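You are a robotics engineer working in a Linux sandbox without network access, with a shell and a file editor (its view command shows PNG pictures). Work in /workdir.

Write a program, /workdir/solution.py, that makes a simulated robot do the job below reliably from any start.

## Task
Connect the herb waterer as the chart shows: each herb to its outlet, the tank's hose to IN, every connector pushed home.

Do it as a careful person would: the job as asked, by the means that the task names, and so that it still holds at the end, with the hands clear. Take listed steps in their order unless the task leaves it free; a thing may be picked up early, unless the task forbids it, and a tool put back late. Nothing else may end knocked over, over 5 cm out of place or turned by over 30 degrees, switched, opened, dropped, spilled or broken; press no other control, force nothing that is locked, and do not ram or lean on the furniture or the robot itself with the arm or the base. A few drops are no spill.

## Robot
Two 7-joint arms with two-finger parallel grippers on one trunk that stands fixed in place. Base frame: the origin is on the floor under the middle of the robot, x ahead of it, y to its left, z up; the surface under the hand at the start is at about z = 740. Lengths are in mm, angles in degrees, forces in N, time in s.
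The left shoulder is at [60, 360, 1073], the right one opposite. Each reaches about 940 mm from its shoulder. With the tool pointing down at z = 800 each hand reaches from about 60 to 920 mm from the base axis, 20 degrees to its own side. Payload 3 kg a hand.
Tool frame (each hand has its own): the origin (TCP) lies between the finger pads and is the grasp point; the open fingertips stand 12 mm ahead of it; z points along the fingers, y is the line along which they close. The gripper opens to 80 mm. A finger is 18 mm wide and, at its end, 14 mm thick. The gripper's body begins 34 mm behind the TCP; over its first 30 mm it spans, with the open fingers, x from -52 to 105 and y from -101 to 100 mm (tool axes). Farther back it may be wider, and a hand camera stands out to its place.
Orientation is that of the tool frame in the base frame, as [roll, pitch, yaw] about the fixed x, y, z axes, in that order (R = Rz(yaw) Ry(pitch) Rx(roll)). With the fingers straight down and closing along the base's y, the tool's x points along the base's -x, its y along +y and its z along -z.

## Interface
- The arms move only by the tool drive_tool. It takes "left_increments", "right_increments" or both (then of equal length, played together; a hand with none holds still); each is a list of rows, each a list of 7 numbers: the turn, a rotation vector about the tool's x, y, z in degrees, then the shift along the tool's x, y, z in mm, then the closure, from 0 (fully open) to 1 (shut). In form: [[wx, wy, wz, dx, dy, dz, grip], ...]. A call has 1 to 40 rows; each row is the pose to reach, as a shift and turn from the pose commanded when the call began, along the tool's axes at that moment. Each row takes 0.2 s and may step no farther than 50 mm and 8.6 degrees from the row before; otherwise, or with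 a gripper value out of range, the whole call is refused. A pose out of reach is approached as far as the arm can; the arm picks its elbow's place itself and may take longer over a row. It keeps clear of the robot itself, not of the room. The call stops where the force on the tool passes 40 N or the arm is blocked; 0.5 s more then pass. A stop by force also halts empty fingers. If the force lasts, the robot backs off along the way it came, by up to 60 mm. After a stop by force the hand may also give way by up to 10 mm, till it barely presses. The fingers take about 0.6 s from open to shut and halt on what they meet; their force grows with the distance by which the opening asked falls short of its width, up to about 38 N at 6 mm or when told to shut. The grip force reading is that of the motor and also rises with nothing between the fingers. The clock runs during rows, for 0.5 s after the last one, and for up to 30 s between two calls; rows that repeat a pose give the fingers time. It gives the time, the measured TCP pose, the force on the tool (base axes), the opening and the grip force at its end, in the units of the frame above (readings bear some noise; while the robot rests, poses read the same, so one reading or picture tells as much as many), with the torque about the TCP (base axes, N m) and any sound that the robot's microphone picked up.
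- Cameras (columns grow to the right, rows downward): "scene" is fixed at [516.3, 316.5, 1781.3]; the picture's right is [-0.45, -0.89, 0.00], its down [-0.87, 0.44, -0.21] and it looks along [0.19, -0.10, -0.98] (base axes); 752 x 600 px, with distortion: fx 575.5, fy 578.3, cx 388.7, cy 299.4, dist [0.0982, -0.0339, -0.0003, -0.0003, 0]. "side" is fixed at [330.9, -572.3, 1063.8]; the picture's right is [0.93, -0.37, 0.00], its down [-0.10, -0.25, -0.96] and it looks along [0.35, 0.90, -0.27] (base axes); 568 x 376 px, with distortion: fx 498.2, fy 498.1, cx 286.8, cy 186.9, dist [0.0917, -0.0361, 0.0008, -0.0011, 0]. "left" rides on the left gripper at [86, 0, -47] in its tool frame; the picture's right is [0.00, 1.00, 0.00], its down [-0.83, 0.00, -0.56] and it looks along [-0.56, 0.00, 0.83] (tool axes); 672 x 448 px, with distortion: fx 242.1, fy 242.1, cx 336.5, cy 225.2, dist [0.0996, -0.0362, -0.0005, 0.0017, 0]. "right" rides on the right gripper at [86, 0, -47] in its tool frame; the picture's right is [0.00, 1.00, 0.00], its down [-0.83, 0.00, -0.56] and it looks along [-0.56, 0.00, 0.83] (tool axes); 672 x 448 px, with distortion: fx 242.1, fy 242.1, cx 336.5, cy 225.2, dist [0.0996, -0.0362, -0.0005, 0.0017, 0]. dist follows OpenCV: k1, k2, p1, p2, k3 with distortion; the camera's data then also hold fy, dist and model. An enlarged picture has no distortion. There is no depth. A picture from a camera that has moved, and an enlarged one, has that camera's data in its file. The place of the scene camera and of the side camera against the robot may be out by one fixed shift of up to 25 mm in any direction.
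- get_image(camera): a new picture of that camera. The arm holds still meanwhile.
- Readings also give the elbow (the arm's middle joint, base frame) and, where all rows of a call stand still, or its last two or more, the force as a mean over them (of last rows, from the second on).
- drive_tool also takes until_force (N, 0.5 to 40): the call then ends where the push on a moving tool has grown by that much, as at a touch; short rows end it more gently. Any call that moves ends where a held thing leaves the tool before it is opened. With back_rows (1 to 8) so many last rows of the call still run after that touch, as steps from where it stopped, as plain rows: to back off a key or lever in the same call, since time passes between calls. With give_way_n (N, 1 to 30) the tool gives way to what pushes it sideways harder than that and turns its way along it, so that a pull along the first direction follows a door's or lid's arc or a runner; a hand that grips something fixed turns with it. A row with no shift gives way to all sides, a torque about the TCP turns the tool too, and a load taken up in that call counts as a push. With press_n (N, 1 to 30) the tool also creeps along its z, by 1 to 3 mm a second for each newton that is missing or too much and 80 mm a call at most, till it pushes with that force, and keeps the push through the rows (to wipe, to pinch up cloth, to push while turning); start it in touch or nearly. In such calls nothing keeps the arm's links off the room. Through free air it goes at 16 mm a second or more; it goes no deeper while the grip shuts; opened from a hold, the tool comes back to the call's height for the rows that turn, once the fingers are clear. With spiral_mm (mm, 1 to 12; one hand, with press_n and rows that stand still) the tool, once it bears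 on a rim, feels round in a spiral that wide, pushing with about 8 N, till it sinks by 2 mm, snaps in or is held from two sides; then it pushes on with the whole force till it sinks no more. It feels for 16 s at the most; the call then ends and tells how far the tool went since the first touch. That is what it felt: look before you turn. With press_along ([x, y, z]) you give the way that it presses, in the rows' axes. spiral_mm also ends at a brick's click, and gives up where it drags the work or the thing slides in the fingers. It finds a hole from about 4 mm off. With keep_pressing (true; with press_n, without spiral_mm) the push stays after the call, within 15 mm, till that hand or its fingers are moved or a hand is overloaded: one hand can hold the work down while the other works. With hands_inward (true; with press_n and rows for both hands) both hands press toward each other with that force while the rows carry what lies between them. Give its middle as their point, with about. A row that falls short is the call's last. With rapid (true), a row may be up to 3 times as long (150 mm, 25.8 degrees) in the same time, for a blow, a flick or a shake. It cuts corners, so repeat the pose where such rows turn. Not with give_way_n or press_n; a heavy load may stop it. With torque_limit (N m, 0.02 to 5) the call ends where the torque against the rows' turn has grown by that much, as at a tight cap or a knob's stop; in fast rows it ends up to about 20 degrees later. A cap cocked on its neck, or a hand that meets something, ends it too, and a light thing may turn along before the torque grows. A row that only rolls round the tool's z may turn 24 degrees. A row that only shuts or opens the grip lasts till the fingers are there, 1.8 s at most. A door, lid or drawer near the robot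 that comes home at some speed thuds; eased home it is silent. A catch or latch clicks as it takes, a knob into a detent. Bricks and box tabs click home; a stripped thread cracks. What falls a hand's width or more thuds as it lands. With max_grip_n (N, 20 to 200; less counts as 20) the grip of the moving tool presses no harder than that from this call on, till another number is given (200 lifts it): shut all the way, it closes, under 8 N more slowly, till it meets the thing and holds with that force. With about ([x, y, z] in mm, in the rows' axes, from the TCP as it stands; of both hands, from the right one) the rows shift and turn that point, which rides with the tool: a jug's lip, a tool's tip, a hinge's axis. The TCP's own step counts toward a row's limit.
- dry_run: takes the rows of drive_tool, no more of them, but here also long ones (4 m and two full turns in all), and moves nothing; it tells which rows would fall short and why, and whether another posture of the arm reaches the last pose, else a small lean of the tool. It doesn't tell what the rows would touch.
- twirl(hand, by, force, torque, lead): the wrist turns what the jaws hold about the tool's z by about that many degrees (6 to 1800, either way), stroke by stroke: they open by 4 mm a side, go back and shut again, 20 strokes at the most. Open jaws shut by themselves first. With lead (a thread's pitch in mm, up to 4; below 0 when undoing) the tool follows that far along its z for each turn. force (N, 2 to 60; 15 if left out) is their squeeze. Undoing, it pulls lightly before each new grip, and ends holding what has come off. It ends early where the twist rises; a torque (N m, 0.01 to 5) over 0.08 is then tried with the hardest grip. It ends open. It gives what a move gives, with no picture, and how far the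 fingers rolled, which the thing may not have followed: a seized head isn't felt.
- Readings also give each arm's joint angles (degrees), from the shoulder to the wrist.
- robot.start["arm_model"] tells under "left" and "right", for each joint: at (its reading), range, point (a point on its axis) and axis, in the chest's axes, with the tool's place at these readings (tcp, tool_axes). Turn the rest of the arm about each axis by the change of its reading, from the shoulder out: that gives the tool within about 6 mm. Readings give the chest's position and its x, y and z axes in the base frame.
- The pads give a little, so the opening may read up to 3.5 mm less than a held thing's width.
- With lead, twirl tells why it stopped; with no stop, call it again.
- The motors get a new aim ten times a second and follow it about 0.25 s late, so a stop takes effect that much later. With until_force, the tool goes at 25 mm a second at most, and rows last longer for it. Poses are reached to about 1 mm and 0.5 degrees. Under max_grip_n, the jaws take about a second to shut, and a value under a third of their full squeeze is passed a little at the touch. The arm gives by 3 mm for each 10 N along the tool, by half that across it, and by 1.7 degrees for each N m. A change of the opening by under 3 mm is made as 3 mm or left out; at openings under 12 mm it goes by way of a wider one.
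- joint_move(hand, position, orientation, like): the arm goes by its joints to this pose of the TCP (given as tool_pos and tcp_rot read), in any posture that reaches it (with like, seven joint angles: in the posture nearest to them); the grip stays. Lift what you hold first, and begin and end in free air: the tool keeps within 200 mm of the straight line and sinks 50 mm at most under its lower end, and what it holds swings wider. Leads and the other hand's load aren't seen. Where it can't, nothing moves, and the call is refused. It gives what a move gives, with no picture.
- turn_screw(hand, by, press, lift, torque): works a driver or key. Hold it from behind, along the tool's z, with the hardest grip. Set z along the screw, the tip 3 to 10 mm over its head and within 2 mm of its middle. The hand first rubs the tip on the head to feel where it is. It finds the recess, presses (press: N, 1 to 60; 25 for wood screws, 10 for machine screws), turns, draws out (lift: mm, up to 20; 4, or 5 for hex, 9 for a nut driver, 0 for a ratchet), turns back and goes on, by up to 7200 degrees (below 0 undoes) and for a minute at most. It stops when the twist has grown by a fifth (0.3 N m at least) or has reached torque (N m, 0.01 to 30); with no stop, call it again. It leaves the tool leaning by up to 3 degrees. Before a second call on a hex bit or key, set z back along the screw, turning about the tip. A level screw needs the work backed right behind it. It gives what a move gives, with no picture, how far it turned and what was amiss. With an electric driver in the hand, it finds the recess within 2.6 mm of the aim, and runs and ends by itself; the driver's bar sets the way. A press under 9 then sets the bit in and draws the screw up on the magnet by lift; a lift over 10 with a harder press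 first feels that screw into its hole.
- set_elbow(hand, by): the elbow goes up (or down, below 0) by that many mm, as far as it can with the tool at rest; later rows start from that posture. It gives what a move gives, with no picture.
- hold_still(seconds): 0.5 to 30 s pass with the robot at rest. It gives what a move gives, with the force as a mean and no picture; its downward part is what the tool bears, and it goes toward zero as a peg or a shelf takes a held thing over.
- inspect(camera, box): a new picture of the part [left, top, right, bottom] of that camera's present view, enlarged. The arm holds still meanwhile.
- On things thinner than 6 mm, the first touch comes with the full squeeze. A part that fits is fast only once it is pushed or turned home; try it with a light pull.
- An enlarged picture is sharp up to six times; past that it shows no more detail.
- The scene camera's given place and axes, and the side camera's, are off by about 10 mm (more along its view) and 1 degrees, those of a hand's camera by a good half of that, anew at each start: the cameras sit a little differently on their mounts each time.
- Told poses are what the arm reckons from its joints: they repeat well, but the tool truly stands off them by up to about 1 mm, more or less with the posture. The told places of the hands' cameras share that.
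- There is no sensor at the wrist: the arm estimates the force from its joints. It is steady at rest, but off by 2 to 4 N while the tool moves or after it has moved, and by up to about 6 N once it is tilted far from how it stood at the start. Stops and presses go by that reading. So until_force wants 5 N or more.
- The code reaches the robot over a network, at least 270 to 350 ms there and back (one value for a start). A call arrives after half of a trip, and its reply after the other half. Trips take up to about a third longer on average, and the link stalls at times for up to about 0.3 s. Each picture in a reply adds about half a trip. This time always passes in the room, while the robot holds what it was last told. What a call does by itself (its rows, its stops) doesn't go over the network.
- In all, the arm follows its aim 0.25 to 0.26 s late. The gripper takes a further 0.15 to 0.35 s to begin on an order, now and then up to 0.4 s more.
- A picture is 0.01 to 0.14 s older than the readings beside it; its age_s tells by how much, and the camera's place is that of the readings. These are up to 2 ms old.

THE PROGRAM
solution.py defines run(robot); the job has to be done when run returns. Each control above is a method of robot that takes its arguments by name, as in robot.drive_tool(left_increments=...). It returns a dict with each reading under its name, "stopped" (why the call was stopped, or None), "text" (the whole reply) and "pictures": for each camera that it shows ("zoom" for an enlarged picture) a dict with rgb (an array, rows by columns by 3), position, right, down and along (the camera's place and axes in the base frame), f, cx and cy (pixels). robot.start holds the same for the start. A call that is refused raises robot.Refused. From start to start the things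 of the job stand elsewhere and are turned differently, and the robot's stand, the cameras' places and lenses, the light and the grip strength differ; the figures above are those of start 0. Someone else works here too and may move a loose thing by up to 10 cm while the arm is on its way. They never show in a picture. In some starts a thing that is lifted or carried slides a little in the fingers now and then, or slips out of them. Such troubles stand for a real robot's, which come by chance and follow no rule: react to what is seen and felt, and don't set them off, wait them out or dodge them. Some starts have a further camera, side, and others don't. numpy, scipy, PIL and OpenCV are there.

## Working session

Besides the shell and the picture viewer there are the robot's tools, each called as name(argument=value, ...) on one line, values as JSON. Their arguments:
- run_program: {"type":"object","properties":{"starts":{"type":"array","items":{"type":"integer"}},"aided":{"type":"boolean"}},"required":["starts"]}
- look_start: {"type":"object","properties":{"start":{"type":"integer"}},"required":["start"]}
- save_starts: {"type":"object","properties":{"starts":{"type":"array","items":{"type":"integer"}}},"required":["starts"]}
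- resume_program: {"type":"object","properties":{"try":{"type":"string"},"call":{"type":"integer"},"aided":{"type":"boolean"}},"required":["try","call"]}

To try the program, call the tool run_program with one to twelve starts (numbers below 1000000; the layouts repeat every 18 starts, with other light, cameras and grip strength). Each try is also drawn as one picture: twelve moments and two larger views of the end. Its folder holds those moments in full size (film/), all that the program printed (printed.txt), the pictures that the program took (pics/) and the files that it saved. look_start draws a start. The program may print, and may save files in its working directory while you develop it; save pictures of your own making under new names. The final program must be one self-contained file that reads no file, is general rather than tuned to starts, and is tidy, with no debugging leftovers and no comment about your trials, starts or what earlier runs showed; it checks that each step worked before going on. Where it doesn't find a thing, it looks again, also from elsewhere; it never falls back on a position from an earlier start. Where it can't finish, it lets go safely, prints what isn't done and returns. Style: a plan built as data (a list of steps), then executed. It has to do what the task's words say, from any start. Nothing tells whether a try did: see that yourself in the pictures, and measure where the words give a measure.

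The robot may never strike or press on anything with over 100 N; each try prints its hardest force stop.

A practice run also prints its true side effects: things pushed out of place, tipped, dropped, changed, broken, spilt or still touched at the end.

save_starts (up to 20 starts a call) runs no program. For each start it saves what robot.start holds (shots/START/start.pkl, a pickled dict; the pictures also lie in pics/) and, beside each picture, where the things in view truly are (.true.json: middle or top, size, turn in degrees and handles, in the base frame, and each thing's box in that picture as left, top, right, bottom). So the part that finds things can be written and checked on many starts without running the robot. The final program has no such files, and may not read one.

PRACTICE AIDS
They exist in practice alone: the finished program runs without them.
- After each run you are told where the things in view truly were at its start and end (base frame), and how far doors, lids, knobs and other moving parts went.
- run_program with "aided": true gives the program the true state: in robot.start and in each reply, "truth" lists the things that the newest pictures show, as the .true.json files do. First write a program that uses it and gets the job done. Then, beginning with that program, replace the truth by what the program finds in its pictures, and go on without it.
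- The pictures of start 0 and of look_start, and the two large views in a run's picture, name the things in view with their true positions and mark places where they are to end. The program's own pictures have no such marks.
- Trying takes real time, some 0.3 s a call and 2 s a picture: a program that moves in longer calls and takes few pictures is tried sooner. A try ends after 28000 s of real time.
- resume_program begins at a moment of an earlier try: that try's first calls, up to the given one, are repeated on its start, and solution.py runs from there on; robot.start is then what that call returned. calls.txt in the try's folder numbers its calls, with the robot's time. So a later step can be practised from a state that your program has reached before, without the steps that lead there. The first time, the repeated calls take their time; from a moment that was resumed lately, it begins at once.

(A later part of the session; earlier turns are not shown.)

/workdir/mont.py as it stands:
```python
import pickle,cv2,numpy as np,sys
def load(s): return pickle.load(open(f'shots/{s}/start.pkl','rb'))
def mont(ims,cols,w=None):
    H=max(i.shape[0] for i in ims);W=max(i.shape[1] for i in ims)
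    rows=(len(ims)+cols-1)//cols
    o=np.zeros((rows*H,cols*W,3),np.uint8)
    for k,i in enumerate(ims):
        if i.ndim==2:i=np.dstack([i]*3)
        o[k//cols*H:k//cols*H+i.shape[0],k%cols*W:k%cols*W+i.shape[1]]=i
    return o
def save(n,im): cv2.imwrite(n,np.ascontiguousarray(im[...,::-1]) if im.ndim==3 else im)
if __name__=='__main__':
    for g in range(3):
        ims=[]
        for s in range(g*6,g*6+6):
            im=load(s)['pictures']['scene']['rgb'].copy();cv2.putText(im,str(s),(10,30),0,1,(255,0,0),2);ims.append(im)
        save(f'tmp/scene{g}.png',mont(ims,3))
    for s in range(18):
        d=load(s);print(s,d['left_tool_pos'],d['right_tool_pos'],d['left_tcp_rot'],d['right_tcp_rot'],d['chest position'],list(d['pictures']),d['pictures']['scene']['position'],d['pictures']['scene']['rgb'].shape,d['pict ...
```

```bash
cd /workdir && ls && wc -l src/*.py && cat build.sh && cat src/p1_base.py
```

```text
build.sh
dev.py
ex.py
ex0.py
exlib.py
geo.py
lg.py
mm.py
mont.py
pics
runs
shots
solution.py
src
start0
sv.py
t1.py
t2.py
tmp
   21 src/dev_head.py
   75 src/dev_tail.py
  322 src/p1_base.py
  156 src/p2_row.py
   94 src/p3_chart.py
  129 src/p4_conn.py
   97 src/p5_survey.py
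  119 src/p5_trace.py
  440 src/p6_skills.py
  103 src/p7_plan.py
 1556 total
cd /workdir; cat src/p*.py src/dev_tail.py > solution.py; python -c "import ast;ast.parse(open('solution.py').read())"; python -m pyflakes solution.py 2>/dev/null
"""Connects the herb waterer as its chart shows.

The hand cameras find the sockets and are calibrated on them, and the chart is
read against the labels over the sockets. That gives the plan: one step for
each connector. Every step surveys the table, traces the tubes, takes a
connector, pushes it home and checks that it sits.

Lengths are in mm, angles in degrees, forces in N.
"""
from dataclasses import dataclass, replace
from itertools import islice, product

import cv2
import numpy as np
from scipy import ndimage
from scipy.optimize import least_squares, linear_sum_assignment
from scipy.spatial.transform import Rotation

# The robot.
SHOULDER = {"left": np.array([60.0, 360.0, 1073.0]), "right": np.array([60.0, -360.0, 1073.0])}
SIDE = {"left": 1.0, "right": -1.0}
CAMERA_IN_TOOL = np.array([86.0, 0.0, -47.0])
FULL_OPENING = 80.0
WRIST_LENGTH, WRIST_OFFSET = 207.0, 88.0
WRIST_MIDDLE, WRIST_RANGE = -32.0, 168.0
LONGEST_STRETCH, FARTHEST_ACROSS = 710.0, 260.0
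NOMINAL_TABLE = 740.0

# The equipment.
SOCKET_COUNT = 11
SOCKET_HEIGHT = 40.0
SOCKET_RADIUS = 10.0

UP = np.array([0.0, 0.0, 1.0])


class Trouble(Exception):
    """An action did not work out; the message tells what was seen or felt."""


def unit(vector):
    return vector / np.linalg.norm(vector, axis=-1, keepdims=True)


def wrap(angle):
    return (angle + 180.0) % 360.0 - 180.0


def heading(yaw, pitch=0.0):
    """The unit vector with this bearing and this rise."""
    yaw, pitch = np.radians([yaw, pitch])
    return np.array([np.cos(yaw) * np.cos(pitch), np.sin(yaw) * np.cos(pitch), np.sin(pitch)])


def bearing(vector):
    return float(np.degrees(np.arctan2(vector[1], vector[0])))


def ring(radius, count=32):
    angles = np.linspace(0, 2 * np.pi, count, endpoint=False)
    return radius * np.column_stack([np.cos(angles), np.sin(angles)])


def disc_kernel(radius):
    size = 2 * int(round(radius)) + 1
    return cv2.getStructuringElement(cv2.MORPH_ELLIPSE, (size, size))


def sample(image, pixels):
    """The image's values at fractional (column, row) places."""
    return ndimage.map_coordinates(image, [pixels[..., 1], pixels[..., 0]], order=1, mode="nearest")


# ---------------------------------------------------------------- pictures

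@dataclass
class View:
    """A picture with its camera; the rows of `axes` are its right, down and along."""
    rgb: np.ndarray
    position: np.ndarray
    axes: np.ndarray
    focal: np.ndarray
    centre: np.ndarray
    distortion: np.ndarray

    @classmethod
    def of(cls, picture):
        axes = np.array([picture["right"], picture["down"], picture["along"]], float)
        return cls(np.asarray(picture["rgb"]), np.array(picture["position"], float),
                   Rotation.from_matrix(axes).as_matrix(),
                   np.array([picture["f"], picture.get("fy", picture["f"])], float),
                   np.array([picture["cx"], picture["cy"]], float),
                   np.array(picture.get("dist", np.zeros(5)), float))

    @property
    def size(self):
        return np.array(self.rgb.shape[1::-1])

    def remounted(self, mount):
        """The view with its camera shifted by mount[:3] and turned by mount[3:], in its own axes."""
        turn = Rotation.from_rotvec(mount[3:], degrees=True).as_matrix()
        return replace(self, position=self.position + mount[:3] @ self.axes, axes=turn.T @ self.axes)

    def project(self, points):
        """The pixels of points; those behind or far beside the camera land outside the picture."""
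        local = (np.asarray(points, float) - self.position) @ self.axes.T
        x, y = np.moveaxis(local[..., :2] / np.maximum(local[..., 2:], 1.0), -1, 0)
        k1, k2, p1, p2, k3 = self.distortion
        r2 = np.minimum(x * x + y * y, 2.6)
        gain = 1 + r2 * (k1 + r2 * (k2 + r2 * k3))
        bent = np.stack([x * gain + 2 * p1 * x * y + p2 * (r2 + 2 * x * x),
                         y * gain + 2 * p2 * x * y + p1 * (r2 + 2 * y * y)], -1)
        return np.where(local[..., 2:] > 1.0, bent * self.focal + self.centre, -1e4)

    def rays(self, pixels):
        flat = ((np.asarray(pixels, float) - self.centre) / self.focal).reshape(-1, 1, 2)
        flat = cv2.undistortPoints(flat, np.eye(3), self.distortion).reshape(-1, 2)
        rays = unit(np.column_stack([flat, np.ones(len(flat))]) @ self.axes)
        return rays.reshape(np.shape(pixels)[:-1] + (3,))

    def on_plane(self, pixels, point, normal=UP):
        rays = self.rays(pixels)
        return self.position + rays * ((point - self.position) @ normal / (rays @ normal))[..., None]

    def shows(self, points, margin=0.0):
        pixels = self.project(points)
        return np.all((pixels >= margin) & (pixels <= self.size - 1 - margin), axis=-1)

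    def scale_at(self, point):
        """Pixels per mm at a point."""
        return self.focal[0] / ((point - self.position) @ self.axes[2])

    def resample(self, grid):
        """The picture's colours at a grid of points."""
        pixels = self.project(grid).astype(np.float32)
        return cv2.remap(self.rgb, pixels[..., 0], pixels[..., 1], cv2.INTER_LINEAR)


def plane_grid(origin, right, down, width, height, step):
    """The points of an image that lies in a plane, with `origin` at its top left."""
    across, along = np.arange(0, width, step), np.arange(0, height, step)
    return origin + across[None, :, None] * right + along[:, None, None] * down


def mosaic(views, grid):
    """The colours at a grid of points, each from the last view that shows it, and where any does."""
    image = np.zeros(grid.shape, np.uint8)
    seen = np.zeros(grid.shape[:2], bool)
    for view in views:
        shown = view.shows(grid, 1.0)
        image[shown] = view.resample(grid)[shown]
        seen |= shown
    return image, seen


# -------------------------------------------------------------------- arms

@dataclass
class Pose:
    """A place of the tool. With all angles 0 the fingers point down and the camera looks along x;
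    tilt swings the fingers the way that the camera looks, and roll leans the hand sideways."""
    position: np.ndarray
    yaw: float = 0.0
    tilt: float = 0.0
    roll: float = 0.0

    @property
    def angles(self):
        return np.array([self.yaw, self.tilt, self.roll])

    @property
    def axes(self):
        turn = Rotation.from_euler("ZXY", [self.yaw, self.roll, -self.tilt], degrees=True)
        return turn.as_matrix() @ np.diag([-1.0, 1.0, -1.0])

    def shifted(self, by):
        return replace(self, position=self.position + by)

    def at_height(self, z):
        return self.shifted((z - self.position[2]) * UP)

    def toward(self, other, part):
        return Pose(self.position + part * (other.position - self.position),
                    *(self.angles + part * (other.angles - self.angles)))

    def to_base(self, points):
        return self.position + np.asarray(points) @ self.axes.T

    def to_tool(self, points):
        return (np.asarray(points) - self.position) @ self.axes


class Link:
    """The robot and its latest readings."""

    def __init__(self, robot):
        self.robot = robot
        self.readings = dict(robot.start)

    def call(self, control, **arguments):
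        try:
            reply = getattr(self.robot, control)(**arguments)
        except self.robot.Refused as refusal:
            raise Trouble(f"the robot refused {control}: {refusal}") from refusal
        self.readings.update(reply)
        return reply


class Arm:
    """One arm with its gripper and its camera."""

    def __init__(self, link, name):
        self.link, self.name = link, name
        self.side = SIDE[name]
        self.asked_opening = self.opening
        self.mount = np.zeros(6)
        self.last_yaw = 0.0
        self.first_pose, self.first_view = self.pose, View.of(link.readings["pictures"][name])

    @property
    def pose(self):
        axes = Rotation.from_euler("xyz", self.reading("tcp_rot"), degrees=True).as_matrix()
        yaw, roll, lean = Rotation.from_matrix(axes @ np.diag([-1.0, 1.0, -1.0])).as_euler("ZXY", degrees=True)
        return Pose(self.reading("tool_pos"), self.last_yaw + wrap(yaw - self.last_yaw), -lean, roll)

    @property
    def opening(self):
        return float(self.reading("opening"))

    @property
    def force(self):
        return self.reading("force")

    def reading(self, what):
        return np.array(self.link.readings[f"{self.name}_{what}"], float)

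    def play(self, poses, **options):
        """Drives through poses, one a row, and tells why it stopped early, if it did."""
        for first in range(0, len(poses), 40):
            start, rows = self.pose, []
            for pose in poses[first:first + 40]:
                turn = Rotation.from_matrix(start.axes.T @ pose.axes).as_rotvec(degrees=True)
                row = [*turn, *start.to_tool(pose.position), np.clip(1 - self.asked_opening / FULL_OPENING, 0, 1)]
                rows.append([float(value) for value in row])
            reply = self.link.call("drive_tool", **{f"{self.name}_increments": rows}, **options)
            self.last_yaw = min(poses[first:first + 40],
                                key=lambda pose: abs(wrap(pose.yaw - self.pose.yaw))).yaw
            if reply["stopped"]:
                return reply["stopped"]
        return None

    def glide(self, *waypoints, speed=200.0, **options):
        """Goes through waypoints, easing in and out, and tells why it stopped early, if it did."""
        path = [self.pose, *waypoints]
        rows_for = [max(np.linalg.norm(b.position - a.position) / (0.2 * speed),
                        np.linalg.norm(b.angles - a.angles) / 7.0, 1e-3) for a, b in zip(path, path[1:])]
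        marks = np.concatenate([[0.0], np.cumsum(rows_for)])
        pace = np.ones(int(np.ceil(marks[-1])) + 1)
        pace[[0, -1]] = 0.5
        poses = []
        for mark in np.cumsum(pace) / pace.sum() * marks[-1]:
            leg = min(np.searchsorted(marks, mark) - 1, len(rows_for) - 1)
            poses.append(path[leg].toward(path[leg + 1], (mark - marks[leg]) / rows_for[leg]))
        return self.play(poses + poses[-1:], **options)

    def move(self, *waypoints, speed=200.0, **options):
        """Glides through free air and makes sure of having arrived."""
        stopped = self.glide(*waypoints, speed=speed, **options)
        if stopped:
            raise Trouble(f"the {self.name} hand was stopped: {stopped}")
        if not self.is_at(waypoints[-1], 3.0):
            self.glide(waypoints[-1], speed=speed / 2, **options)
        if not self.is_at(waypoints[-1], 5.0):
            raise Trouble(f"the {self.name} hand does not reach {np.round(waypoints[-1].position)}")

    def settle(self, pose, **options):
        """Moves to a pose and takes out what error is left."""
        self.move(pose, speed=80.0, **options)
        if not self.is_at(pose, 0.4):
            self.play([pose] * 3)

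    def is_at(self, pose, tolerance):
        now = self.pose
        return (np.linalg.norm(now.position - pose.position) < tolerance
                and np.linalg.norm(now.angles - pose.angles) < max(tolerance, 1.0))

    def set_opening(self, opening):
        self.asked_opening = opening
        self.play([self.pose] * 3)

    def shift(self, steps, **options):
        """Shifts the tool from where it was last told to be, which under load is not where it is."""
        axes, closure = self.pose.axes, np.clip(1 - self.asked_opening / FULL_OPENING, 0, 1)
        rows = [[0.0, 0.0, 0.0, *map(float, step @ axes), float(closure)] for step in steps]
        return self.link.call("drive_tool", **{f"{self.name}_increments": rows}, **options)["stopped"]

    def posture_for(self, pose):
        """The pose with its yaw in the wrist's range, or None if this arm does not reach it."""
        wrist = pose.to_base([0.0, 0.0, -WRIST_LENGTH]) - SHOULDER[self.name]
        lengthwise = wrist @ pose.axes[:, 2]
        stretch = np.hypot(np.sqrt(wrist @ wrist - lengthwise ** 2) - WRIST_OFFSET, lengthwise)
        turn = wrap(self.side * (pose.yaw - bearing(wrist)) - WRIST_MIDDLE)
        if abs(turn) > WRIST_RANGE or stretch > LONGEST_STRETCH or self.side * pose.position[1] < -FARTHEST_ACROSS:
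            return None
        return replace(pose, yaw=bearing(wrist) + self.side * (turn + WRIST_MIDDLE))

    def corrected(self, picture):
        """A picture of this hand's camera, placed by the tool's reading and the calibrated mount."""
        view = View.of(picture)
        return replace(view, position=self.pose.to_base(CAMERA_IN_TOOL)).remounted(self.mount)

    def look(self):
        return self.corrected(self.link.call("get_image", camera=self.name)["pictures"][self.name])

    def look_at(self, point, zoom):
        """An enlarged picture round a point."""
        turn = self.pose.axes @ self.first_pose.axes.T
        full = replace(self.first_view, position=self.pose.to_base(CAMERA_IN_TOOL), axes=self.first_view.axes @ turn.T)
        half = full.size / zoom / 2
        middle = np.clip(full.remounted(self.mount).project(point), half, full.size - half)
        box = [int(round(value)) for value in (*(middle - half), *(middle + half))]
        return self.corrected(self.link.call("inspect", camera=self.name, box=box)["pictures"]["zoom"])
```

```bash
cd /workdir && cat src/p6_skills.py
```

```text
# ------------------------------------------------------------------ skills

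# The hand leans back and grips a connector's rear, which keeps its motor out of the plants.
GRIP_TILT, GRIP_BACK = 28.0, 9.0
# Heights of the tool over the table: fingertips just over the table, or just over the tubes.
DEEP, HIGH = 15.7, 20.5
GRIP_OPENING, TUBE_OPENING = 22.0, 15.0
FINGER_WIDTH, FINGER_THICKNESS, FINGER_AHEAD = 18.0, 14.0, 12.0
CARRY_HEIGHT, CARRY_OUT = 80.0, 135.0
PLANT_HEIGHT, TANK_HEIGHT, TANK_OUT = 150.0, 120.0, 16.0

# The places on the hand that come nearest to things, in the tool's frame.
CAMERA_POINTS = np.array([(x, y, z) for y in np.linspace(-24, 24, 7) for x, z in ((94, -45), (111, -66))], float)
HAND_POINTS = np.array(
    [(x, y, z) for y in np.linspace(-101, 101, 21) for x, z in ((-13, -34), (13, -34), (-18, -42), (18, -42))]
    + [(-52, y, z) for y in (-40, 0, 40) for z in (-43, -81)] + list(CAMERA_POINTS), float)


def finger_prints(pose, inner, outer):
    """Points that cover the fingertips' way, from `inner` to `outer` on both sides of the tool."""
    return pose.to_base([(x, side * y, FINGER_AHEAD) for x in np.linspace(-0.55, 0.55, 10) * FINGER_WIDTH
                         for y in np.linspace(inner, outer, 10) for side in (-1, 1)])


def gap_to(connector, points):
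    """How far points are from a connector, seen from above."""
    offsets = (points - connector.position)[:, :2]
    along, across = offsets @ heading(connector.yaw)[:2], np.abs(offsets @ heading(connector.yaw + 90)[:2])
    return min(np.hypot(np.maximum(np.maximum(first - along, along - last), 0), np.maximum(across - half, 0)).min()
               for first, last, half in ((-FRONT, FRONT, HALF_WIDTH), (TAIL, FRONT + PIN_LENGTH, 3.0)))


@dataclass
class Grip:
    """How to take a connector: by its body, `back` behind its middle, or by its tube at a given pose."""
    connector: Connector
    rise: float
    back: float = GRIP_BACK
    tilt: float = GRIP_TILT
    turn: float = 0.0
    on_tube: Pose = None
    arm: Arm = None

    @property
    def opening(self):
        return TUBE_OPENING if self.on_tube else GRIP_OPENING

    def pose(self, connector=None):
        """The hand's pose, for the connector where it lies or in another place."""
        connector = connector or self.connector
        if self.on_tube:
            return self.on_tube.shifted(connector.position - self.connector.position)
        return Pose(connector.point(-self.back) + (self.rise - HALF_WIDTH) * UP, connector.yaw + self.turn, self.tilt)


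@dataclass
class Held:
    """A connector between the fingers: its middle in the tool's frame, and its pitch less the hand's tilt."""
    colour: str
    position: np.ndarray
    lean: float

    @classmethod
    def of(cls, connector, pose):
        return cls(connector.colour, pose.to_tool(connector.position), connector.pitch - pose.tilt)

    def connector(self, pose):
        return Connector(self.colour, pose.to_base(self.position), pose.yaw, pose.tilt + self.lean, pose.roll)

    def pose_for(self, connector):
        """The hand's pose that puts it there, as nearly as the hand's camera and motor allow."""
        pose = Pose(np.zeros(3), connector.yaw, float(np.clip(-self.lean, GRIP_TILT - 4, GRIP_TILT + 7)))
        return pose.shifted(connector.point(FRONT + PIN_LENGTH) - self.connector(pose).point(FRONT + PIN_LENGTH))


class Worker:
    """The robot, what it knows of the equipment, and its skills."""

    def __init__(self, robot):
        link = Link(robot)
        self.arms = [Arm(link, name) for name in SIDE]
        self.active = None
        self.row = None
        self.boxes = []
        self.plugged = {}
        self.tubes = []
        self.failed_at = []

    # Getting about.

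    def park(self, arm):
        rest = Pose(np.array([350.0, arm.side * 430.0, 1080.0]))
        if not arm.is_at(rest, 5.0):
            arm.move(arm.pose.at_height(max(arm.pose.position[2], 930.0)), rest)

    def use(self, arm):
        """Clears the way for an arm by parking the other."""
        for other in self.arms:
            if other is not arm:
                self.park(other)
        self.active = arm
        return arm

    def fly(self, arm, pose):
        """Takes an empty hand to a pose, high over everything on the way."""
        safe = self.row.table + 170.0
        arm.move(*(each.at_height(max(each.position[2], safe)) for each in (self.use(arm).pose, pose)), pose)

    def hand_is_clear(self, pose, margin=5.0):
        """Whether the hand keeps off the boxes, the tank and the plugged connectors."""
        out, along, height = self.row.measure(pose.to_base(HAND_POINTS)).T
        out, height = out - self.row.front_at(along) - margin, height - margin
        alongs = self.row.measure(self.row.sockets)[:, 1]
        hits = (out < 0) & (height < PLANT_HEIGHT) & (along < alongs[0] + 55 + margin)
        hits |= (out < TANK_OUT) & (height < TANK_HEIGHT) & (along < alongs[-1] - 60 + margin)
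        for socket in self.plugged:
            hits |= (out < 40) & (height < SOCKET_HEIGHT + HALF_WIDTH) & (np.abs(along - alongs[socket]) < 8 + margin)
        return not hits.any()

    # Finding things.

    def find_sockets(self):
        """Finds the row of sockets and calibrates both hand cameras on it."""
        left = self.use(self.arms[0])
        line = []
        for x, y, z in ((400, 130, 1050), (330, 60, 1080), (450, 200, 1020), (330, 200, 1050)):
            pose = Pose(np.array([x, y, z], float), 0.0, 10.0)
            left.move(pose)
            views = [left.look_at(np.array([x + 250, y + aside, NOMINAL_TABLE + 40]), 2) for aside in (-300, 0, 300)]
            line = longest_line([point for view in views for point in spot_sockets(view)])
            if len(line) == SOCKET_COUNT:
                break
        else:
            raise Trouble(f"{len(line)} sockets are in sight, not {SOCKET_COUNT}")
        row, views = Row(line), {}
        for arm, middle, far in zip(self.arms, (60, -190), (230, -110)):
            self.use(arm)
            views[arm.name] = []
            for out, along, height, yaw, tilt, roll in (
                    (130, 0, 170, 0, -20, 0), (140, 0, 150, 0, 0, 0), (130, -120 * arm.side, 130, 35 * arm.side, 10, 0),
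                    (130, 0, 140, 0, 10, 25), (130, 0, 140, 0, 10, -25), (100, 0, 100, 0, 20, 0),
                    (130, 120 * arm.side, 130, -35 * arm.side, 10, 0), (120, far, 130, 0, 10, 0)):
                arm.move(Pose(row.point(out, middle + along, height), row.yaw + yaw, tilt, roll))
                views[arm.name].append(arm.look())
        self.row, mounts = adjust_bundle(row, views)
        for arm in self.arms:
            arm.mount = mounts[arm.name]

    def read_chart(self):
        """The sockets that the chart joins; they also tell which sockets share a box."""
        row, arm = self.row, self.arms[0]
        for out, along, height in ((150, 0, 340), (180, 40, 290), (130, -30, 370)):
            self.fly(arm, Pose(row.point(out, along, height), row.yaw, 42.0))
            chart = arm.look_at(row.point(-180, 0, 170), 2)
            labels = [arm.look_at(row.point(0, aside, 60), 2.5) for aside in (250, -30, -270)]
            try:
                pairs, inlet = read_chart(chart, labels, row)
            except Trouble:
                continue
            is_pot = np.isin(np.arange(SOCKET_COUNT), [pot for pot, _ in pairs])
            self.boxes = [box.tolist() for box in np.split(np.arange(SOCKET_COUNT), np.flatnonzero(np.diff(is_pot)) + 1)]
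            return pairs, inlet
        raise Trouble("the chart could not be read")

    def survey(self, open_ends=()):
        """Maps the table and pairs the loose green connectors and these plugged ones."""
        row, arm = self.row, self.active
        pose = Pose(row.point(175, -10, 430), row.yaw, -8.0)
        arm = arm if arm.posture_for(pose) else self.arms[arm is self.arms[0]]
        self.fly(arm, pose)
        if arm.opening < FULL_OPENING - 5:
            arm.set_opening(FULL_OPENING)
        views = [arm.look()] + [arm.look_at(row.point(140, along, 0), 2.8) for along in (-400, -135, 135, 400)]
        survey = Survey(views, row, self.plugged.values())
        ends = [*open_ends, *(each for each in survey.connectors if each.colour == "green")][:12]
        self.tubes = find_tubes(survey, ends, self.tubes) if len(ends) > 1 else []
        return survey

    def box_of(self, socket):
        return next(box for box in self.boxes if socket in box)

    def home_of(self, socket, colour):
        """A connector as it sits in a socket."""
        box = self.box_of(socket)
        yaw = Row(self.row.sockets[box]).yaw if len(box) > 1 else self.row.yaw
        return Connector(colour, self.row.sockets[socket] - FRONT * heading(yaw), yaw)

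    # Choosing how.

    def has_room(self, grip, survey):
        """Whether the hand can come down and shut there without meeting anything else."""
        pose, half = grip.pose(), TUBE_RADIUS if grip.on_tube else HALF_WIDTH
        outer = grip.opening / 2 + FINGER_THICKNESS
        prints, camera = finger_prints(pose, half + 2.5, outer), pose.to_base(CAMERA_POINTS)
        others = [other for other in survey.connectors if other is not grip.connector or grip.on_tube]
        low = np.vstack([prints, camera[camera[:, 2] < self.row.table + 2 * HALF_WIDTH + 0.5]])
        if any(gap_to(other, low) < 0.5 for other in others) or not self.hand_is_clear(pose):
            return False
        if not grip.on_tube and survey.cords_at(finger_prints(pose, 0.0, 4.0) * [1, 1, 0] + (self.row.table + 14) * UP) > 10:
            return False
        return grip.rise == HIGH or survey.cords_at(prints) <= 3

    def workable(self, grips, survey):
        """Those of the grips that there is room for, once for each arm that reaches them, the nearer first."""
        for grip in grips:
            place = grip.pose().position
            if all(np.linalg.norm(place - failed) > 6.0 for failed in self.failed_at) and self.has_room(grip, survey):
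                for arm in sorted(self.arms, key=lambda arm: np.linalg.norm(place - SHOULDER[arm.name])):
                    if arm.posture_for(grip.pose()):
                        yield replace(grip, arm=arm)

    def direct_grip(self, connector, socket, survey):
        """The best grip by a hand that can take the connector straight to the socket, or None."""
        home = self.home_of(socket, connector.colour)
        grips = self.workable([Grip(connector, DEEP), Grip(connector, HIGH, GRIP_BACK - 1.5)], survey)
        return next((grip for grip in grips if grip.arm.posture_for(grip.pose(home).shifted(5 * home.axis))), None)

    def any_grips(self, connector, survey):
        """The grips by which a connector can at least be moved: on its body, then on its tube."""
        grips = [Grip(connector, rise, back if turn == 0 else -back, 20.0, turn)
                 for back in (3.0, -4.0, 9.0, -11.0) for rise in (DEEP, HIGH) for turn in (0.0, 180.0)]
        path = self.path_of(connector)
        for before, point, after in zip(path[2:50], path[4:], path[6:]):
            for turn in (0.0, 180.0):
                pose = Pose(point, bearing(before - after) + turn, 12.0).at_height(self.row.table + 14.4)
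                grips.append(Grip(connector, DEEP, on_tube=pose.shifted(-1.0 * heading(pose.yaw))))
        return self.workable(grips, survey)

    def tube_of(self, connector):
        return next((tube for tube in self.tubes if connector in tube.ends), None)

    def path_of(self, connector):
        """The points of a connector's tube from its boot on; where that is not traced, its first stretch."""
        tube = self.tube_of(connector)
        if tube and len(tube.path):
            return tube.path_from(connector)
        return np.array([connector.point(TAIL - STRIDE * count) for count in range(1, 13)])

    def free_place(self, grip, survey, socket):
        """A near place with room round it where a gripped connector can be laid, and taken to its socket from."""
        row, old, tube = self.row, grip.connector, self.tube_of(grip.connector)
        anchor = tube.other_end(old).position if tube else row.sockets[-1]
        others = sum((survey.silhouette(other) for other in survey.connectors if other is not old), np.uint8(0) * survey.cords)
        room, open_table = (cv2.distanceTransform((busy == 0).astype(np.uint8), cv2.DIST_L2, 3)
                            for busy in (others, survey.cords))
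        backward = unit((grip.pose().position - old.position) * [1, 1, 0]) if grip.on_tube else None
        places = []
        for out, along, turn in product(range(115, 216, 10), range(-450, 451, 10), [0] if grip.on_tube else [0, -25, 25]):
            new = Connector(old.colour, row.point(out, along, HALF_WIDTH), old.yaw + turn)
            way = new.position - old.position
            if np.linalg.norm(way) > 20 and (backward is None or way @ backward > 0.5 * np.linalg.norm(way)):
                pixels = survey.pixels([new.point(ahead) for ahead in (-12, 0, 12)])
                places.append((np.linalg.norm(way) / 5 + abs(turn) / 5 - min(sample(room, pixels).min(), 36)
                               - 0.5 * min(sample(open_table, pixels).min(), 12), new))
        for _, new in sorted(places, key=lambda place: place[0]):
            again = Grip(new, HIGH)
            takers = [arm for arm in self.arms if socket is None or arm.posture_for(again.pose(self.home_of(socket, old.colour)))]
            if (np.linalg.norm(new.position - anchor) < max(np.linalg.norm(old.position - anchor), 520.0)
                    and grip.arm.posture_for(grip.pose(new)) and self.hand_is_clear(grip.pose(new))
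                    and self.hand_is_clear(again.pose(), 12.0)
                    and any(arm.posture_for(again.pose().shifted(-20 * arm.side * row.left)) for arm in takers)):
                return new
        return None

    def rake_start(self, connector, survey):
        """An arm and a pose for its shut fingers between the boxes and a connector or its tube, or None."""
        row = self.row
        places = [(connector.point(-4), HALF_WIDTH, 19.5)] + [(point, TUBE_RADIUS, 15.8) for point in self.path_of(connector)[1:30]]
        for (place, half, height), tilt in product(places, (22.0, 28.0)):
            start = Pose(place + (half + 8) * row.inward, row.yaw, tilt).at_height(row.table + height)
            prints = finger_prints(start, 0.0, FINGER_THICKNESS)
            arms = [arm for arm in self.arms if arm.posture_for(start)]
            if arms and self.hand_is_clear(start, 2.0) and all(gap_to(each, prints) > 0.5 for each in survey.connectors):
                return min(arms, key=lambda arm: np.linalg.norm(place - SHOULDER[arm.name])), start
        return None

    # Handling.

    def take(self, grip):
        """Looks closely at a connector and grips it; gives it as it then lies."""
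        arm, connector = grip.arm, grip.connector
        pose = arm.posture_for(grip.pose())
        arm.asked_opening = grip.opening
        self.fly(arm, pose.shifted(95 * UP))
        self.failed_at.append(pose.position)
        if not grip.on_tube:
            views = [arm.look_at(connector.position, 3)]
            arm.move(pose.shifted(40 * UP))
            views.append(arm.look_at(connector.position, 2.5))
            connector, agreeing = fit_connector(connector, views, [4, 4, 1, 8, 3, 10], 5.0)
            note("close", self.row.measure(connector.position), connector.yaw, connector.pitch, agreeing)
            if agreeing < 0.45:
                raise Trouble("the connector is not as it was seen")
            aim = grip.pose(connector)
            pose = replace(aim, yaw=pose.yaw + wrap(aim.yaw - pose.yaw))
            pose = pose.at_height(max(pose.position[2] - 0.5, self.row.table + grip.rise))
        arm.settle(pose.shifted(18 * UP))
        if arm.glide(pose, speed=30.0, until_force=12.0) and arm.pose.position[2] > pose.position[2] + 2.0:
            raise Trouble("the fingers came down on something")
        arm.set_opening(0.0)
        note("gripped", arm)
        self.check_grip(grip)
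        self.failed_at.clear()
        return connector

    @staticmethod
    def check_grip(grip):
        least, most = (2.0, 8.0) if grip.on_tube else (12.0, 16.5)
        if not least < grip.arm.opening < most:
            raise Trouble(f"the {grip.arm.name} hand's opening of {grip.arm.opening:.1f} mm shows a bad grip")

    def carry(self, grip, pose):
        """Lifts a gripped connector and takes it to a pose, keeping the hand's body away from the boxes."""
        arm, row = grip.arm, self.row
        start, goal = row.measure([arm.pose.position, pose.position])
        lead = np.clip(goal[1] - start[1], -50, 50)
        arm.move(arm.pose.at_height(row.table + CARRY_HEIGHT), speed=80.0)
        self.check_grip(grip)
        arm.move(replace(arm.pose, position=row.point(max(start[0], CARRY_OUT), start[1] + lead, CARRY_HEIGHT)),
                 replace(pose, position=row.point(max(goal[0], CARRY_OUT), goal[1], CARRY_HEIGHT)),
                 pose.at_height(row.table + CARRY_HEIGHT), pose, speed=120.0)
        self.check_grip(grip)

    def sight(self, grip, held, socket):
        """Measures, from both sides of the socket, where its box stands now and how the connector is held."""
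        arm, home, box = grip.arm, self.home_of(socket, held.colour), self.box_of(socket)
        hover = held.pose_for(home).shifted(-40 * home.axis + 30 * UP)
        aside = 32 * self.row.left * np.sign((arm.pose.position - hover.position) @ self.row.left)
        self.carry(grip, hover.shifted(aside))
        views = [arm.look_at(home.point(FRONT), 1.4)]
        arm.move(hover.shifted(-aside), speed=100.0)
        views.append(arm.look_at(home.point(FRONT), 1.4))
        old = self.row.sockets[socket].copy()
        self.row.sockets[box] = follow_box(self.row, box, [each for each in box if each not in self.plugged], views)
        for each, plugged in self.plugged.items():
            vars(plugged).update(vars(self.home_of(each, plugged.colour)))
        guess = held.connector(arm.pose)
        connector, agreeing = fit_connector(guess, [arm.look_at(guess.position, 3)], [0.5, 1, 2, 0.5, 2, 1])
        note("held", connector.position - guess.position, wrap(connector.yaw - guess.yaw), connector.pitch, guess.pitch, agreeing,
             "box", self.row.sockets[socket] - old, wrap(self.home_of(socket, "").yaw - home.yaw))
        self.check_grip(grip)
        if agreeing < 0.45 or abs(connector.pitch) > 12:
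            raise Trouble("the connector has slipped in the fingers")
        return Held.of(connector, arm.pose)

    @staticmethod
    def push(arm, pose, axis, force):
        """Pushes along an axis with this force at most and tells how far short of a pose the tool ends."""
        short = (pose.position - arm.pose.position) @ axis
        arm.shift(np.linspace(0, short + 20, 41)[1:, None] * axis, until_force=force)
        note("push", force, arm.pose.position - pose.position, arm.pose.tilt - pose.tilt, arm.force, arm.reading("moment"))
        return (pose.position - arm.pose.position) @ axis

    def plug(self, grip, socket):
        """Takes a connector to a socket and pushes it home."""
        arm, lying = grip.arm, self.take(grip)
        held = Held.of(lying, arm.pose)
        held = self.sight(grip, replace(held, position=held.position * [1, 0, 1]), socket)
        home = self.home_of(socket, held.colour)
        pose = held.pose_for(home)
        arm.move(pose.shifted(-18 * home.axis + 24 * UP), pose.shifted(-15 * home.axis), speed=60.0)
        arm.settle(pose.shifted(-12 * home.axis))
        if self.push(arm, pose, home.axis, 30.0) > PIN_LENGTH - 3.5:
            arm.shift([np.zeros(3)] * 3, press_n=12.0, spiral_mm=4.0, press_along=(home.axis @ arm.pose.axes).tolist())
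            note("spiral", arm.pose.position - pose.position, arm.link.readings["text"][:300])
            if self.push(arm, pose, home.axis, 28.0) > PIN_LENGTH - 3.5:
                arm.glide(arm.pose.shifted(-15 * home.axis), speed=30.0)
                raise Trouble("the pin does not go into the socket")
        for force in (34.0, 36.0, None):
            gap = self.release_and_check(arm, home)
            note("gap", gap)
            if gap is None or gap > PIN_LENGTH:
                raise Trouble("the connector has not stayed in its socket")
            if gap < 1.5 or force is None:
                break
            pose = Grip(home, HALF_WIDTH + 8.0, GRIP_BACK + 1.0, GRIP_TILT + 5.0).pose()
            arm.move(pose.shifted(-gap * home.axis + 30 * UP), pose.shifted(-gap * home.axis), speed=60.0)
            arm.set_opening(0.0)
            self.push(arm, pose, home.axis, force)
        self.plugged[socket] = home
        return home

    def release_and_check(self, arm, home):
        """Lets a plugged connector go and looks from above how far it stands off its socket."""
        arm.set_opening(GRIP_OPENING)
        arm.move(arm.pose.shifted(25 * UP - 4 * home.axis), speed=50.0)
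        arm.move(Pose(home.point(-45) + 95 * UP, home.yaw, 10.0), speed=100.0)
        return gap_at_socket(arm.look_at(home.point(FRONT), 4), home)

    def let_go(self, arm):
        """Puts down whatever a hand may hold and raises it."""
        if arm.opening > 2.0 and arm.asked_opening == 0.0:
            out, along, height = self.row.measure(arm.pose.position)
            if height > 30:
                arm.glide(replace(arm.pose, position=self.row.point(max(out, CARRY_OUT), along, height)), speed=80.0)
                arm.glide(arm.pose.at_height(self.row.table + HIGH + 1.0), speed=60.0, until_force=12.0)
        arm.set_opening(max(GRIP_OPENING, arm.opening + 4.0))
        arm.glide(arm.pose.at_height(max(arm.pose.position[2], self.row.table + 120)), speed=80.0)

    def rake(self, connector, arm, start):
        """Draws a connector that lies too near the boxes for the hand out toward the robot."""
        row = self.row
        stroke = np.clip(135 - row.measure(connector.position)[0], 25, 80) + 6
        arm.asked_opening = 0.0
        self.fly(arm, start.shifted(35 * UP))
        arm.glide(start, speed=30.0, until_force=12.0)
        arm.glide(arm.pose.shifted(-stroke * row.inward), speed=50.0)
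        arm.move(arm.pose.shifted(3 * row.inward + 50 * UP), speed=80.0)

    def relay(self, grip, new):
        """Lays a connector in a new place."""
        arm = grip.arm
        self.take(grip)
        pose = replace(grip.pose(new), yaw=arm.pose.yaw + wrap(new.yaw - grip.connector.yaw))
        lift = (10.0 if grip.on_tube else 25.0) * UP
        arm.move(arm.pose.shifted(lift), pose.shifted(lift), speed=80.0)
        arm.glide(pose.shifted(2.0 * UP), speed=30.0, until_force=12.0)
        self.let_go(arm)

    def make_ready(self, connector, socket, survey):
        """Moves a connector that cannot be plugged in as it lies, or else the neighbour that hems it in."""
        beside_boxes = not self.hand_is_clear(Grip(connector, HIGH).pose(), 7.0) and abs(connector.axis @ self.row.left) > 0.6
        if beside_boxes and self.row.measure(connector.position)[0] < 160:
            start = self.rake_start(connector, survey)
            if start:
                note("rake", self.row.measure(start[1].position), start[0].name)
                return self.rake(connector, *start)
        nearest = sorted(survey.connectors, key=lambda other: np.linalg.norm(other.position - connector.position))
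        for each in nearest[:3]:
            for grip in islice(self.any_grips(each, survey), 6):
                new = self.free_place(grip, survey, socket if each is connector else None)
                if new:
                    note("relay", each is connector, grip.arm.name, grip.rise, grip.back, grip.turn, bool(grip.on_tube), self.row.measure(grip.pose().position), self.row.measure(new.position), new.yaw)
                    self.relay(grip, new)
                    vars(each).update(vars(new))
                    return None
        self.failed_at.clear()
        raise Trouble("there is no room to take the connector")
```

```bash
cd /workdir && cat src/p7_plan.py src/dev_tail.py dev.py sv.py
```

```text
# -------------------------------------------------------------------- plan

ATTEMPTS = 4


@dataclass
class Step:
    """One connection: the sockets that the ends of one tube, or the hose's one end, go into."""
    name: str
    colour: str
    sockets: tuple


def make_plan(row, pairs, inlet):
    """The hose comes first; then the tubes, the short spans before those that will lie over them."""
    pots = sorted(pot for pot, _ in pairs)
    outlets = sorted(outlet for _, outlet in pairs)
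    plan = [Step("the tank's hose to IN", "blue", (inlet,))]
    for pot, outlet in sorted(pairs, key=lambda pair: np.linalg.norm(row.sockets[pair[0]] - row.sockets[pair[1]])):
        plan.append(Step(f"pot {pots.index(pot) + 1} to outlet {outlets.index(outlet) + 1} (from the left)",
                         "green", tuple(sorted((pot, outlet)))))
    return plan


def choose_first_end(worker, survey, step):
    """The end of a loose tube to begin a step with, and its socket. The outermost tube is best, as it
    need not be drawn across the others, and the end whose move leaves the other one lying."""
    def left_to_right(tube):
        return zip(sorted(tube.ends, key=lambda end: -end.position @ worker.row.left), step.sockets)

    def merit(tube):
        out = worker.row.measure(np.vstack([tube.path, *(end.position for end in tube.ends)]))[:, 0].mean()
        ready = sum(worker.direct_grip(end, socket, survey) is not None for end, socket in left_to_right(tube))
        return out + 30 * ready + 10 * min(tube.sureness, 15)

    def upset(choice):
        end, socket = choice
        span = np.linalg.norm(worker.row.sockets[socket] - tube.other_end(end).position)
        return abs(span - 520) + 100 * (worker.direct_grip(end, socket, survey) is None)

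    if not worker.tubes:
        raise Trouble("no loose tube is in sight")
    tube = max(worker.tubes, key=merit)
    return min(left_to_right(tube), key=upset)


def next_move(worker, survey, step):
    """The connector and the socket that a step goes on with."""
    done = [worker.plugged[socket] for socket in step.sockets if socket in worker.plugged]
    if step.colour == "blue":
        choices = [each for each in survey.connectors if each.colour == "blue"]
    elif done:
        choices = [tube.other_end(done[0]) for tube in worker.tubes if done[0] in tube.ends]
    else:
        return choose_first_end(worker, survey, step)
    if not choices:
        raise Trouble("the connector is not in sight")
    return choices[0], next(socket for socket in step.sockets if socket not in worker.plugged)


def advance(worker, step):
    """Does the next thing that a step needs: plugs a connector in, or makes that possible."""
    survey = worker.survey([worker.plugged[socket] for socket in step.sockets if socket in worker.plugged])
    connector, socket = next_move(worker, survey, step)
    note("MOVE", step.name[:17], socket, worker.row.measure(connector.position), round(connector.yaw), [round(t.sureness) for t in worker.tubes], len(survey.connectors))
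    grip, tube = worker.direct_grip(connector, socket, survey), worker.tube_of(connector)
    if grip is None:
        worker.make_ready(connector, socket, survey)
        return
    home = worker.plug(grip, socket)
    if tube:
        tube.ends = tuple(home if end is connector else end for end in tube.ends)


def execute(worker, plan):
    for step in plan:
        for _ in range(ATTEMPTS * len(step.sockets)):
            try:
                advance(worker, step)
            except Trouble as trouble:
                print(f"{step.name}: {trouble}")
                worker.let_go(worker.active)
            if all(socket in worker.plugged for socket in step.sockets):
                worker.tubes = [tube for tube in worker.tubes if not set(tube.ends) & set(worker.plugged.values())]
                break
        else:
            raise Trouble(f"{step.name} did not work")


def run(robot):
    worker = Worker(robot)
    try:
        worker.find_sockets()
        pairs, inlet = worker.read_chart()
        plan = make_plan(worker.row, pairs, inlet)
        execute(worker, plan)
        print("All connections are made.")
    except Trouble as trouble:
        print(f"Not done: {trouble}")
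    for arm in worker.arms:
        worker.park(arm)

# ---- development only
import pickle, time, traceback, sys
np.set_printoptions(precision=1, suppress=True, linewidth=220)
LOG, NOTES, EVENTS, W = [], {}, [], [None]
_corrected = Arm.corrected
def _logged(self, picture):
    view = _corrected(self, picture)
    f = sys._getframe(2)
    while f.f_code.co_name.startswith('<'): f = f.f_back
    w = W[0]
    LOG.append(dict(hand=self.name, tag=f.f_code.co_name, view={k: v for k, v in vars(view).items() if k != 'rgb'},
                    pose=vars(self.pose), opening=self.opening, clock=self.link.readings.get('clock'), truth=self.link.readings.get('truth'),
                    calls=CALLS[0], sockets=None if w.row is None else w.row.sockets.copy(), plugged={k: c.colour for k, c in w.plugged.items()}))
    return view
Arm.corrected = _logged
CALLS = [0]
LIMIT = 2200
_call = Link.call
def _counted(self, control, **a):
    CALLS[0] += 1
    if W[0].arms[0].link.readings['clock'] > LIMIT: raise SystemError('time limit')
    return _call(self, control, **a)
Link.call = _counted
def _fmt(x):
    if isinstance(x, Arm):
        return f"{x.name} {W[0].row.measure(x.pose.position)} {x.pose.angles} F{x.force} o{x.opening}"
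    if isinstance(x, dict): return ' '.join(_fmt(v) for v in x.values())
    if isinstance(x, float): return f"{x:.2f}"
    return str(x)
def note(*a):
    line = f"[{CALLS[0]} p{len(LOG)} t{W[0].arms[0].link.readings['clock']:.0f}] " + ' '.join(_fmt(x) for x in a)
    EVENTS.append(line)
_print = print
def print(*a):
    note('PRINT', *a); _print(*a)
_init = Worker.__init__
RESUME = None
def _winit(self, robot):
    W[0] = self
    if not RESUME:
        _init(self, robot)
        NOTES['first'] = {a.name: (vars(a.first_pose), vars(a.first_view)) for a in self.arms}
        return
    old = pickle.load(open(f'/workdir/runs/{RESUME[0]}/log.pkl', 'rb')); n = old['notes']
    s0 = pickle.load(open('/workdir/shots/0/start.pkl', 'rb'))
    robot.start['pictures'] = s0['pictures']
    _init(self, robot)
    for a in self.arms:
        a.mount = n['mounts'][a.name]
        if 'first' in n: a.first_pose, a.first_view = Pose(**n['first'][a.name][0]), View(**n['first'][a.name][1])
        else: a.first_pose = Pose(np.zeros(3))
        if a.opening < 17: a.asked_opening = 0.0
    NOTES['first'] = {a.name: (vars(a.first_pose), vars(a.first_view)) for a in self.arms}
    self.row, self.boxes = Row(n['sockets'].copy()), [[0, 1, 2], [3, 4, 5, 6, 7, 8], [9, 10]]
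    last = [e for e in old['log'] if e['calls'] <= RESUME[1]][-1]
    self.active = self.arms[last['hand'] == 'right']
    if 'sockets' in last: self.row.sockets[:] = last['sockets']
    self.plugged = {k: self.home_of(k, c) for k, c in last['plugged'].items()}
    self.find_sockets = lambda: None
    self.read_chart = lambda: ([(0, 5), (1, 7), (2, 3), (9, 6), (10, 4)], 8)
    CALLS[0] = RESUME[1]
Worker.__init__ = _winit
_run = run
EXPERIMENT = None
def run(robot):
    try:
        (EXPERIMENT or _run)(robot)
    except Exception:
        print(traceback.format_exc())
    finally:
        w = W[0]
        if w.row is not None: NOTES.update(sockets=next((e['sockets'] for e in LOG if e['sockets'] is not None), w.row.sockets), mounts={a.name: a.mount for a in w.arms})
        pickle.dump(dict(log=LOG, notes=NOTES), open('log.pkl', 'wb'))
        open('events.txt', 'w').write('\n'.join(EVENTS) + '\n')
import pickle,glob,re,sys,os,time
from mont import mont,save
_parts=sorted(glob.glob('src/p*.py'))
for _p in _parts: exec(compile(open(_p).read(),_p,'exec'),globals())
np.set_printoptions(precision=1,suppress=True,linewidth=220)
class Run:
    def __init__(s,d):
        s.d=d if '/' in d else 'runs/'+d
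        L=pickle.load(open(s.d+'/log.pkl','rb')); s.log=L['log']; s.notes=L['notes']
        s.files=[f for f in sorted(glob.glob(s.d+'/pics/*.png'),key=lambda f:int(os.path.basename(f).split('_')[0])) if not os.path.basename(f).startswith('000_') and re.search('_(left|right|zoom).png',f)]
        if len(s.files)!=len(s.log): s.files=s.files[len(s.files)-len(s.log):]
    def view(s,i):
        k={a:b for a,b in s.log[i]['view'].items() if a!='n'}
        return View(cv2.imread(s.files[i])[...,::-1].copy(),**k)
    def idx(s,tag): return [i for i,e in enumerate(s.log) if e['tag']==tag]
    def views(s,tag): return [s.view(i) for i in s.idx(tag)]
    def pose(s,i): return Pose(**s.log[i]['pose'])
def draw_survey(S,scale=1.4,extra=None):
    im=cv2.resize(S.rgb,None,fx=scale,fy=scale,interpolation=cv2.INTER_CUBIC)
    P=lambda p:tuple(np.round((S.pixels(p)+.5)*scale-.5).astype(int).tolist())
    for k,c in enumerate(S.connectors):
        cv2.arrowedLine(im,P(c.point(0)),P(c.point(30)),(255,0,255),1,tipLength=.2); cv2.putText(im,str(k),P(c.point(42)),0,.5,(255,255,0),1)
    return im
def note(*a): pass
def draw_fit(c,v,size=70,px=400,extra=()):
    s=v.scale_at(c.position); m=v.project(c.position); k=px/(size*s)
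    M=np.array([[-k,0,px/2+k*m[0]],[0,-k,px/2+k*m[1]]])
    im=cv2.warpAffine(v.rgb,M,(px,px),flags=cv2.INTER_CUBIC)
    for cc,col in [(c,(255,0,255))]+[(e,(255,255,0)) for e in extra]:
        for corners,_ in outlines(cc,v):
            cv2.polylines(im,[np.round(16*(corners@M[:,:2].T+M[:,2])).astype(np.int32)],True,col,1,cv2.LINE_AA,4)
    return im
def groups(r,tag):
    I=r.idx(tag); G=[]
    for i in I:
        if G and G[-1][-1]==i-1 and not (tag=='survey' and len(G[-1])==5): G[-1].append(i)
        else: G.append([i])
    return G
from dev import *
# usage: sv.py run step indices...
r=Run(sys.argv[1]);row=Row(r.notes['sockets']);I=r.idx('survey');ims=[]
g=plane_grid(row.point(-40,540,3),-row.left,-row.inward,1100,370,float(sys.argv[2]))
for k in (map(int,sys.argv[3:]) if sys.argv[3:] else range(len(I)//5)):
    im=mosaic([r.view(i) for i in I[5*k:5*k+5]],g)[0];cv2.putText(im,str(k),(5,im.shape[0]-8),0,.7,(255,255,0),2);ims.append(im)
save('tmp/a.png',mont(ims,1 if float(sys.argv[2])<1 else 2))
```

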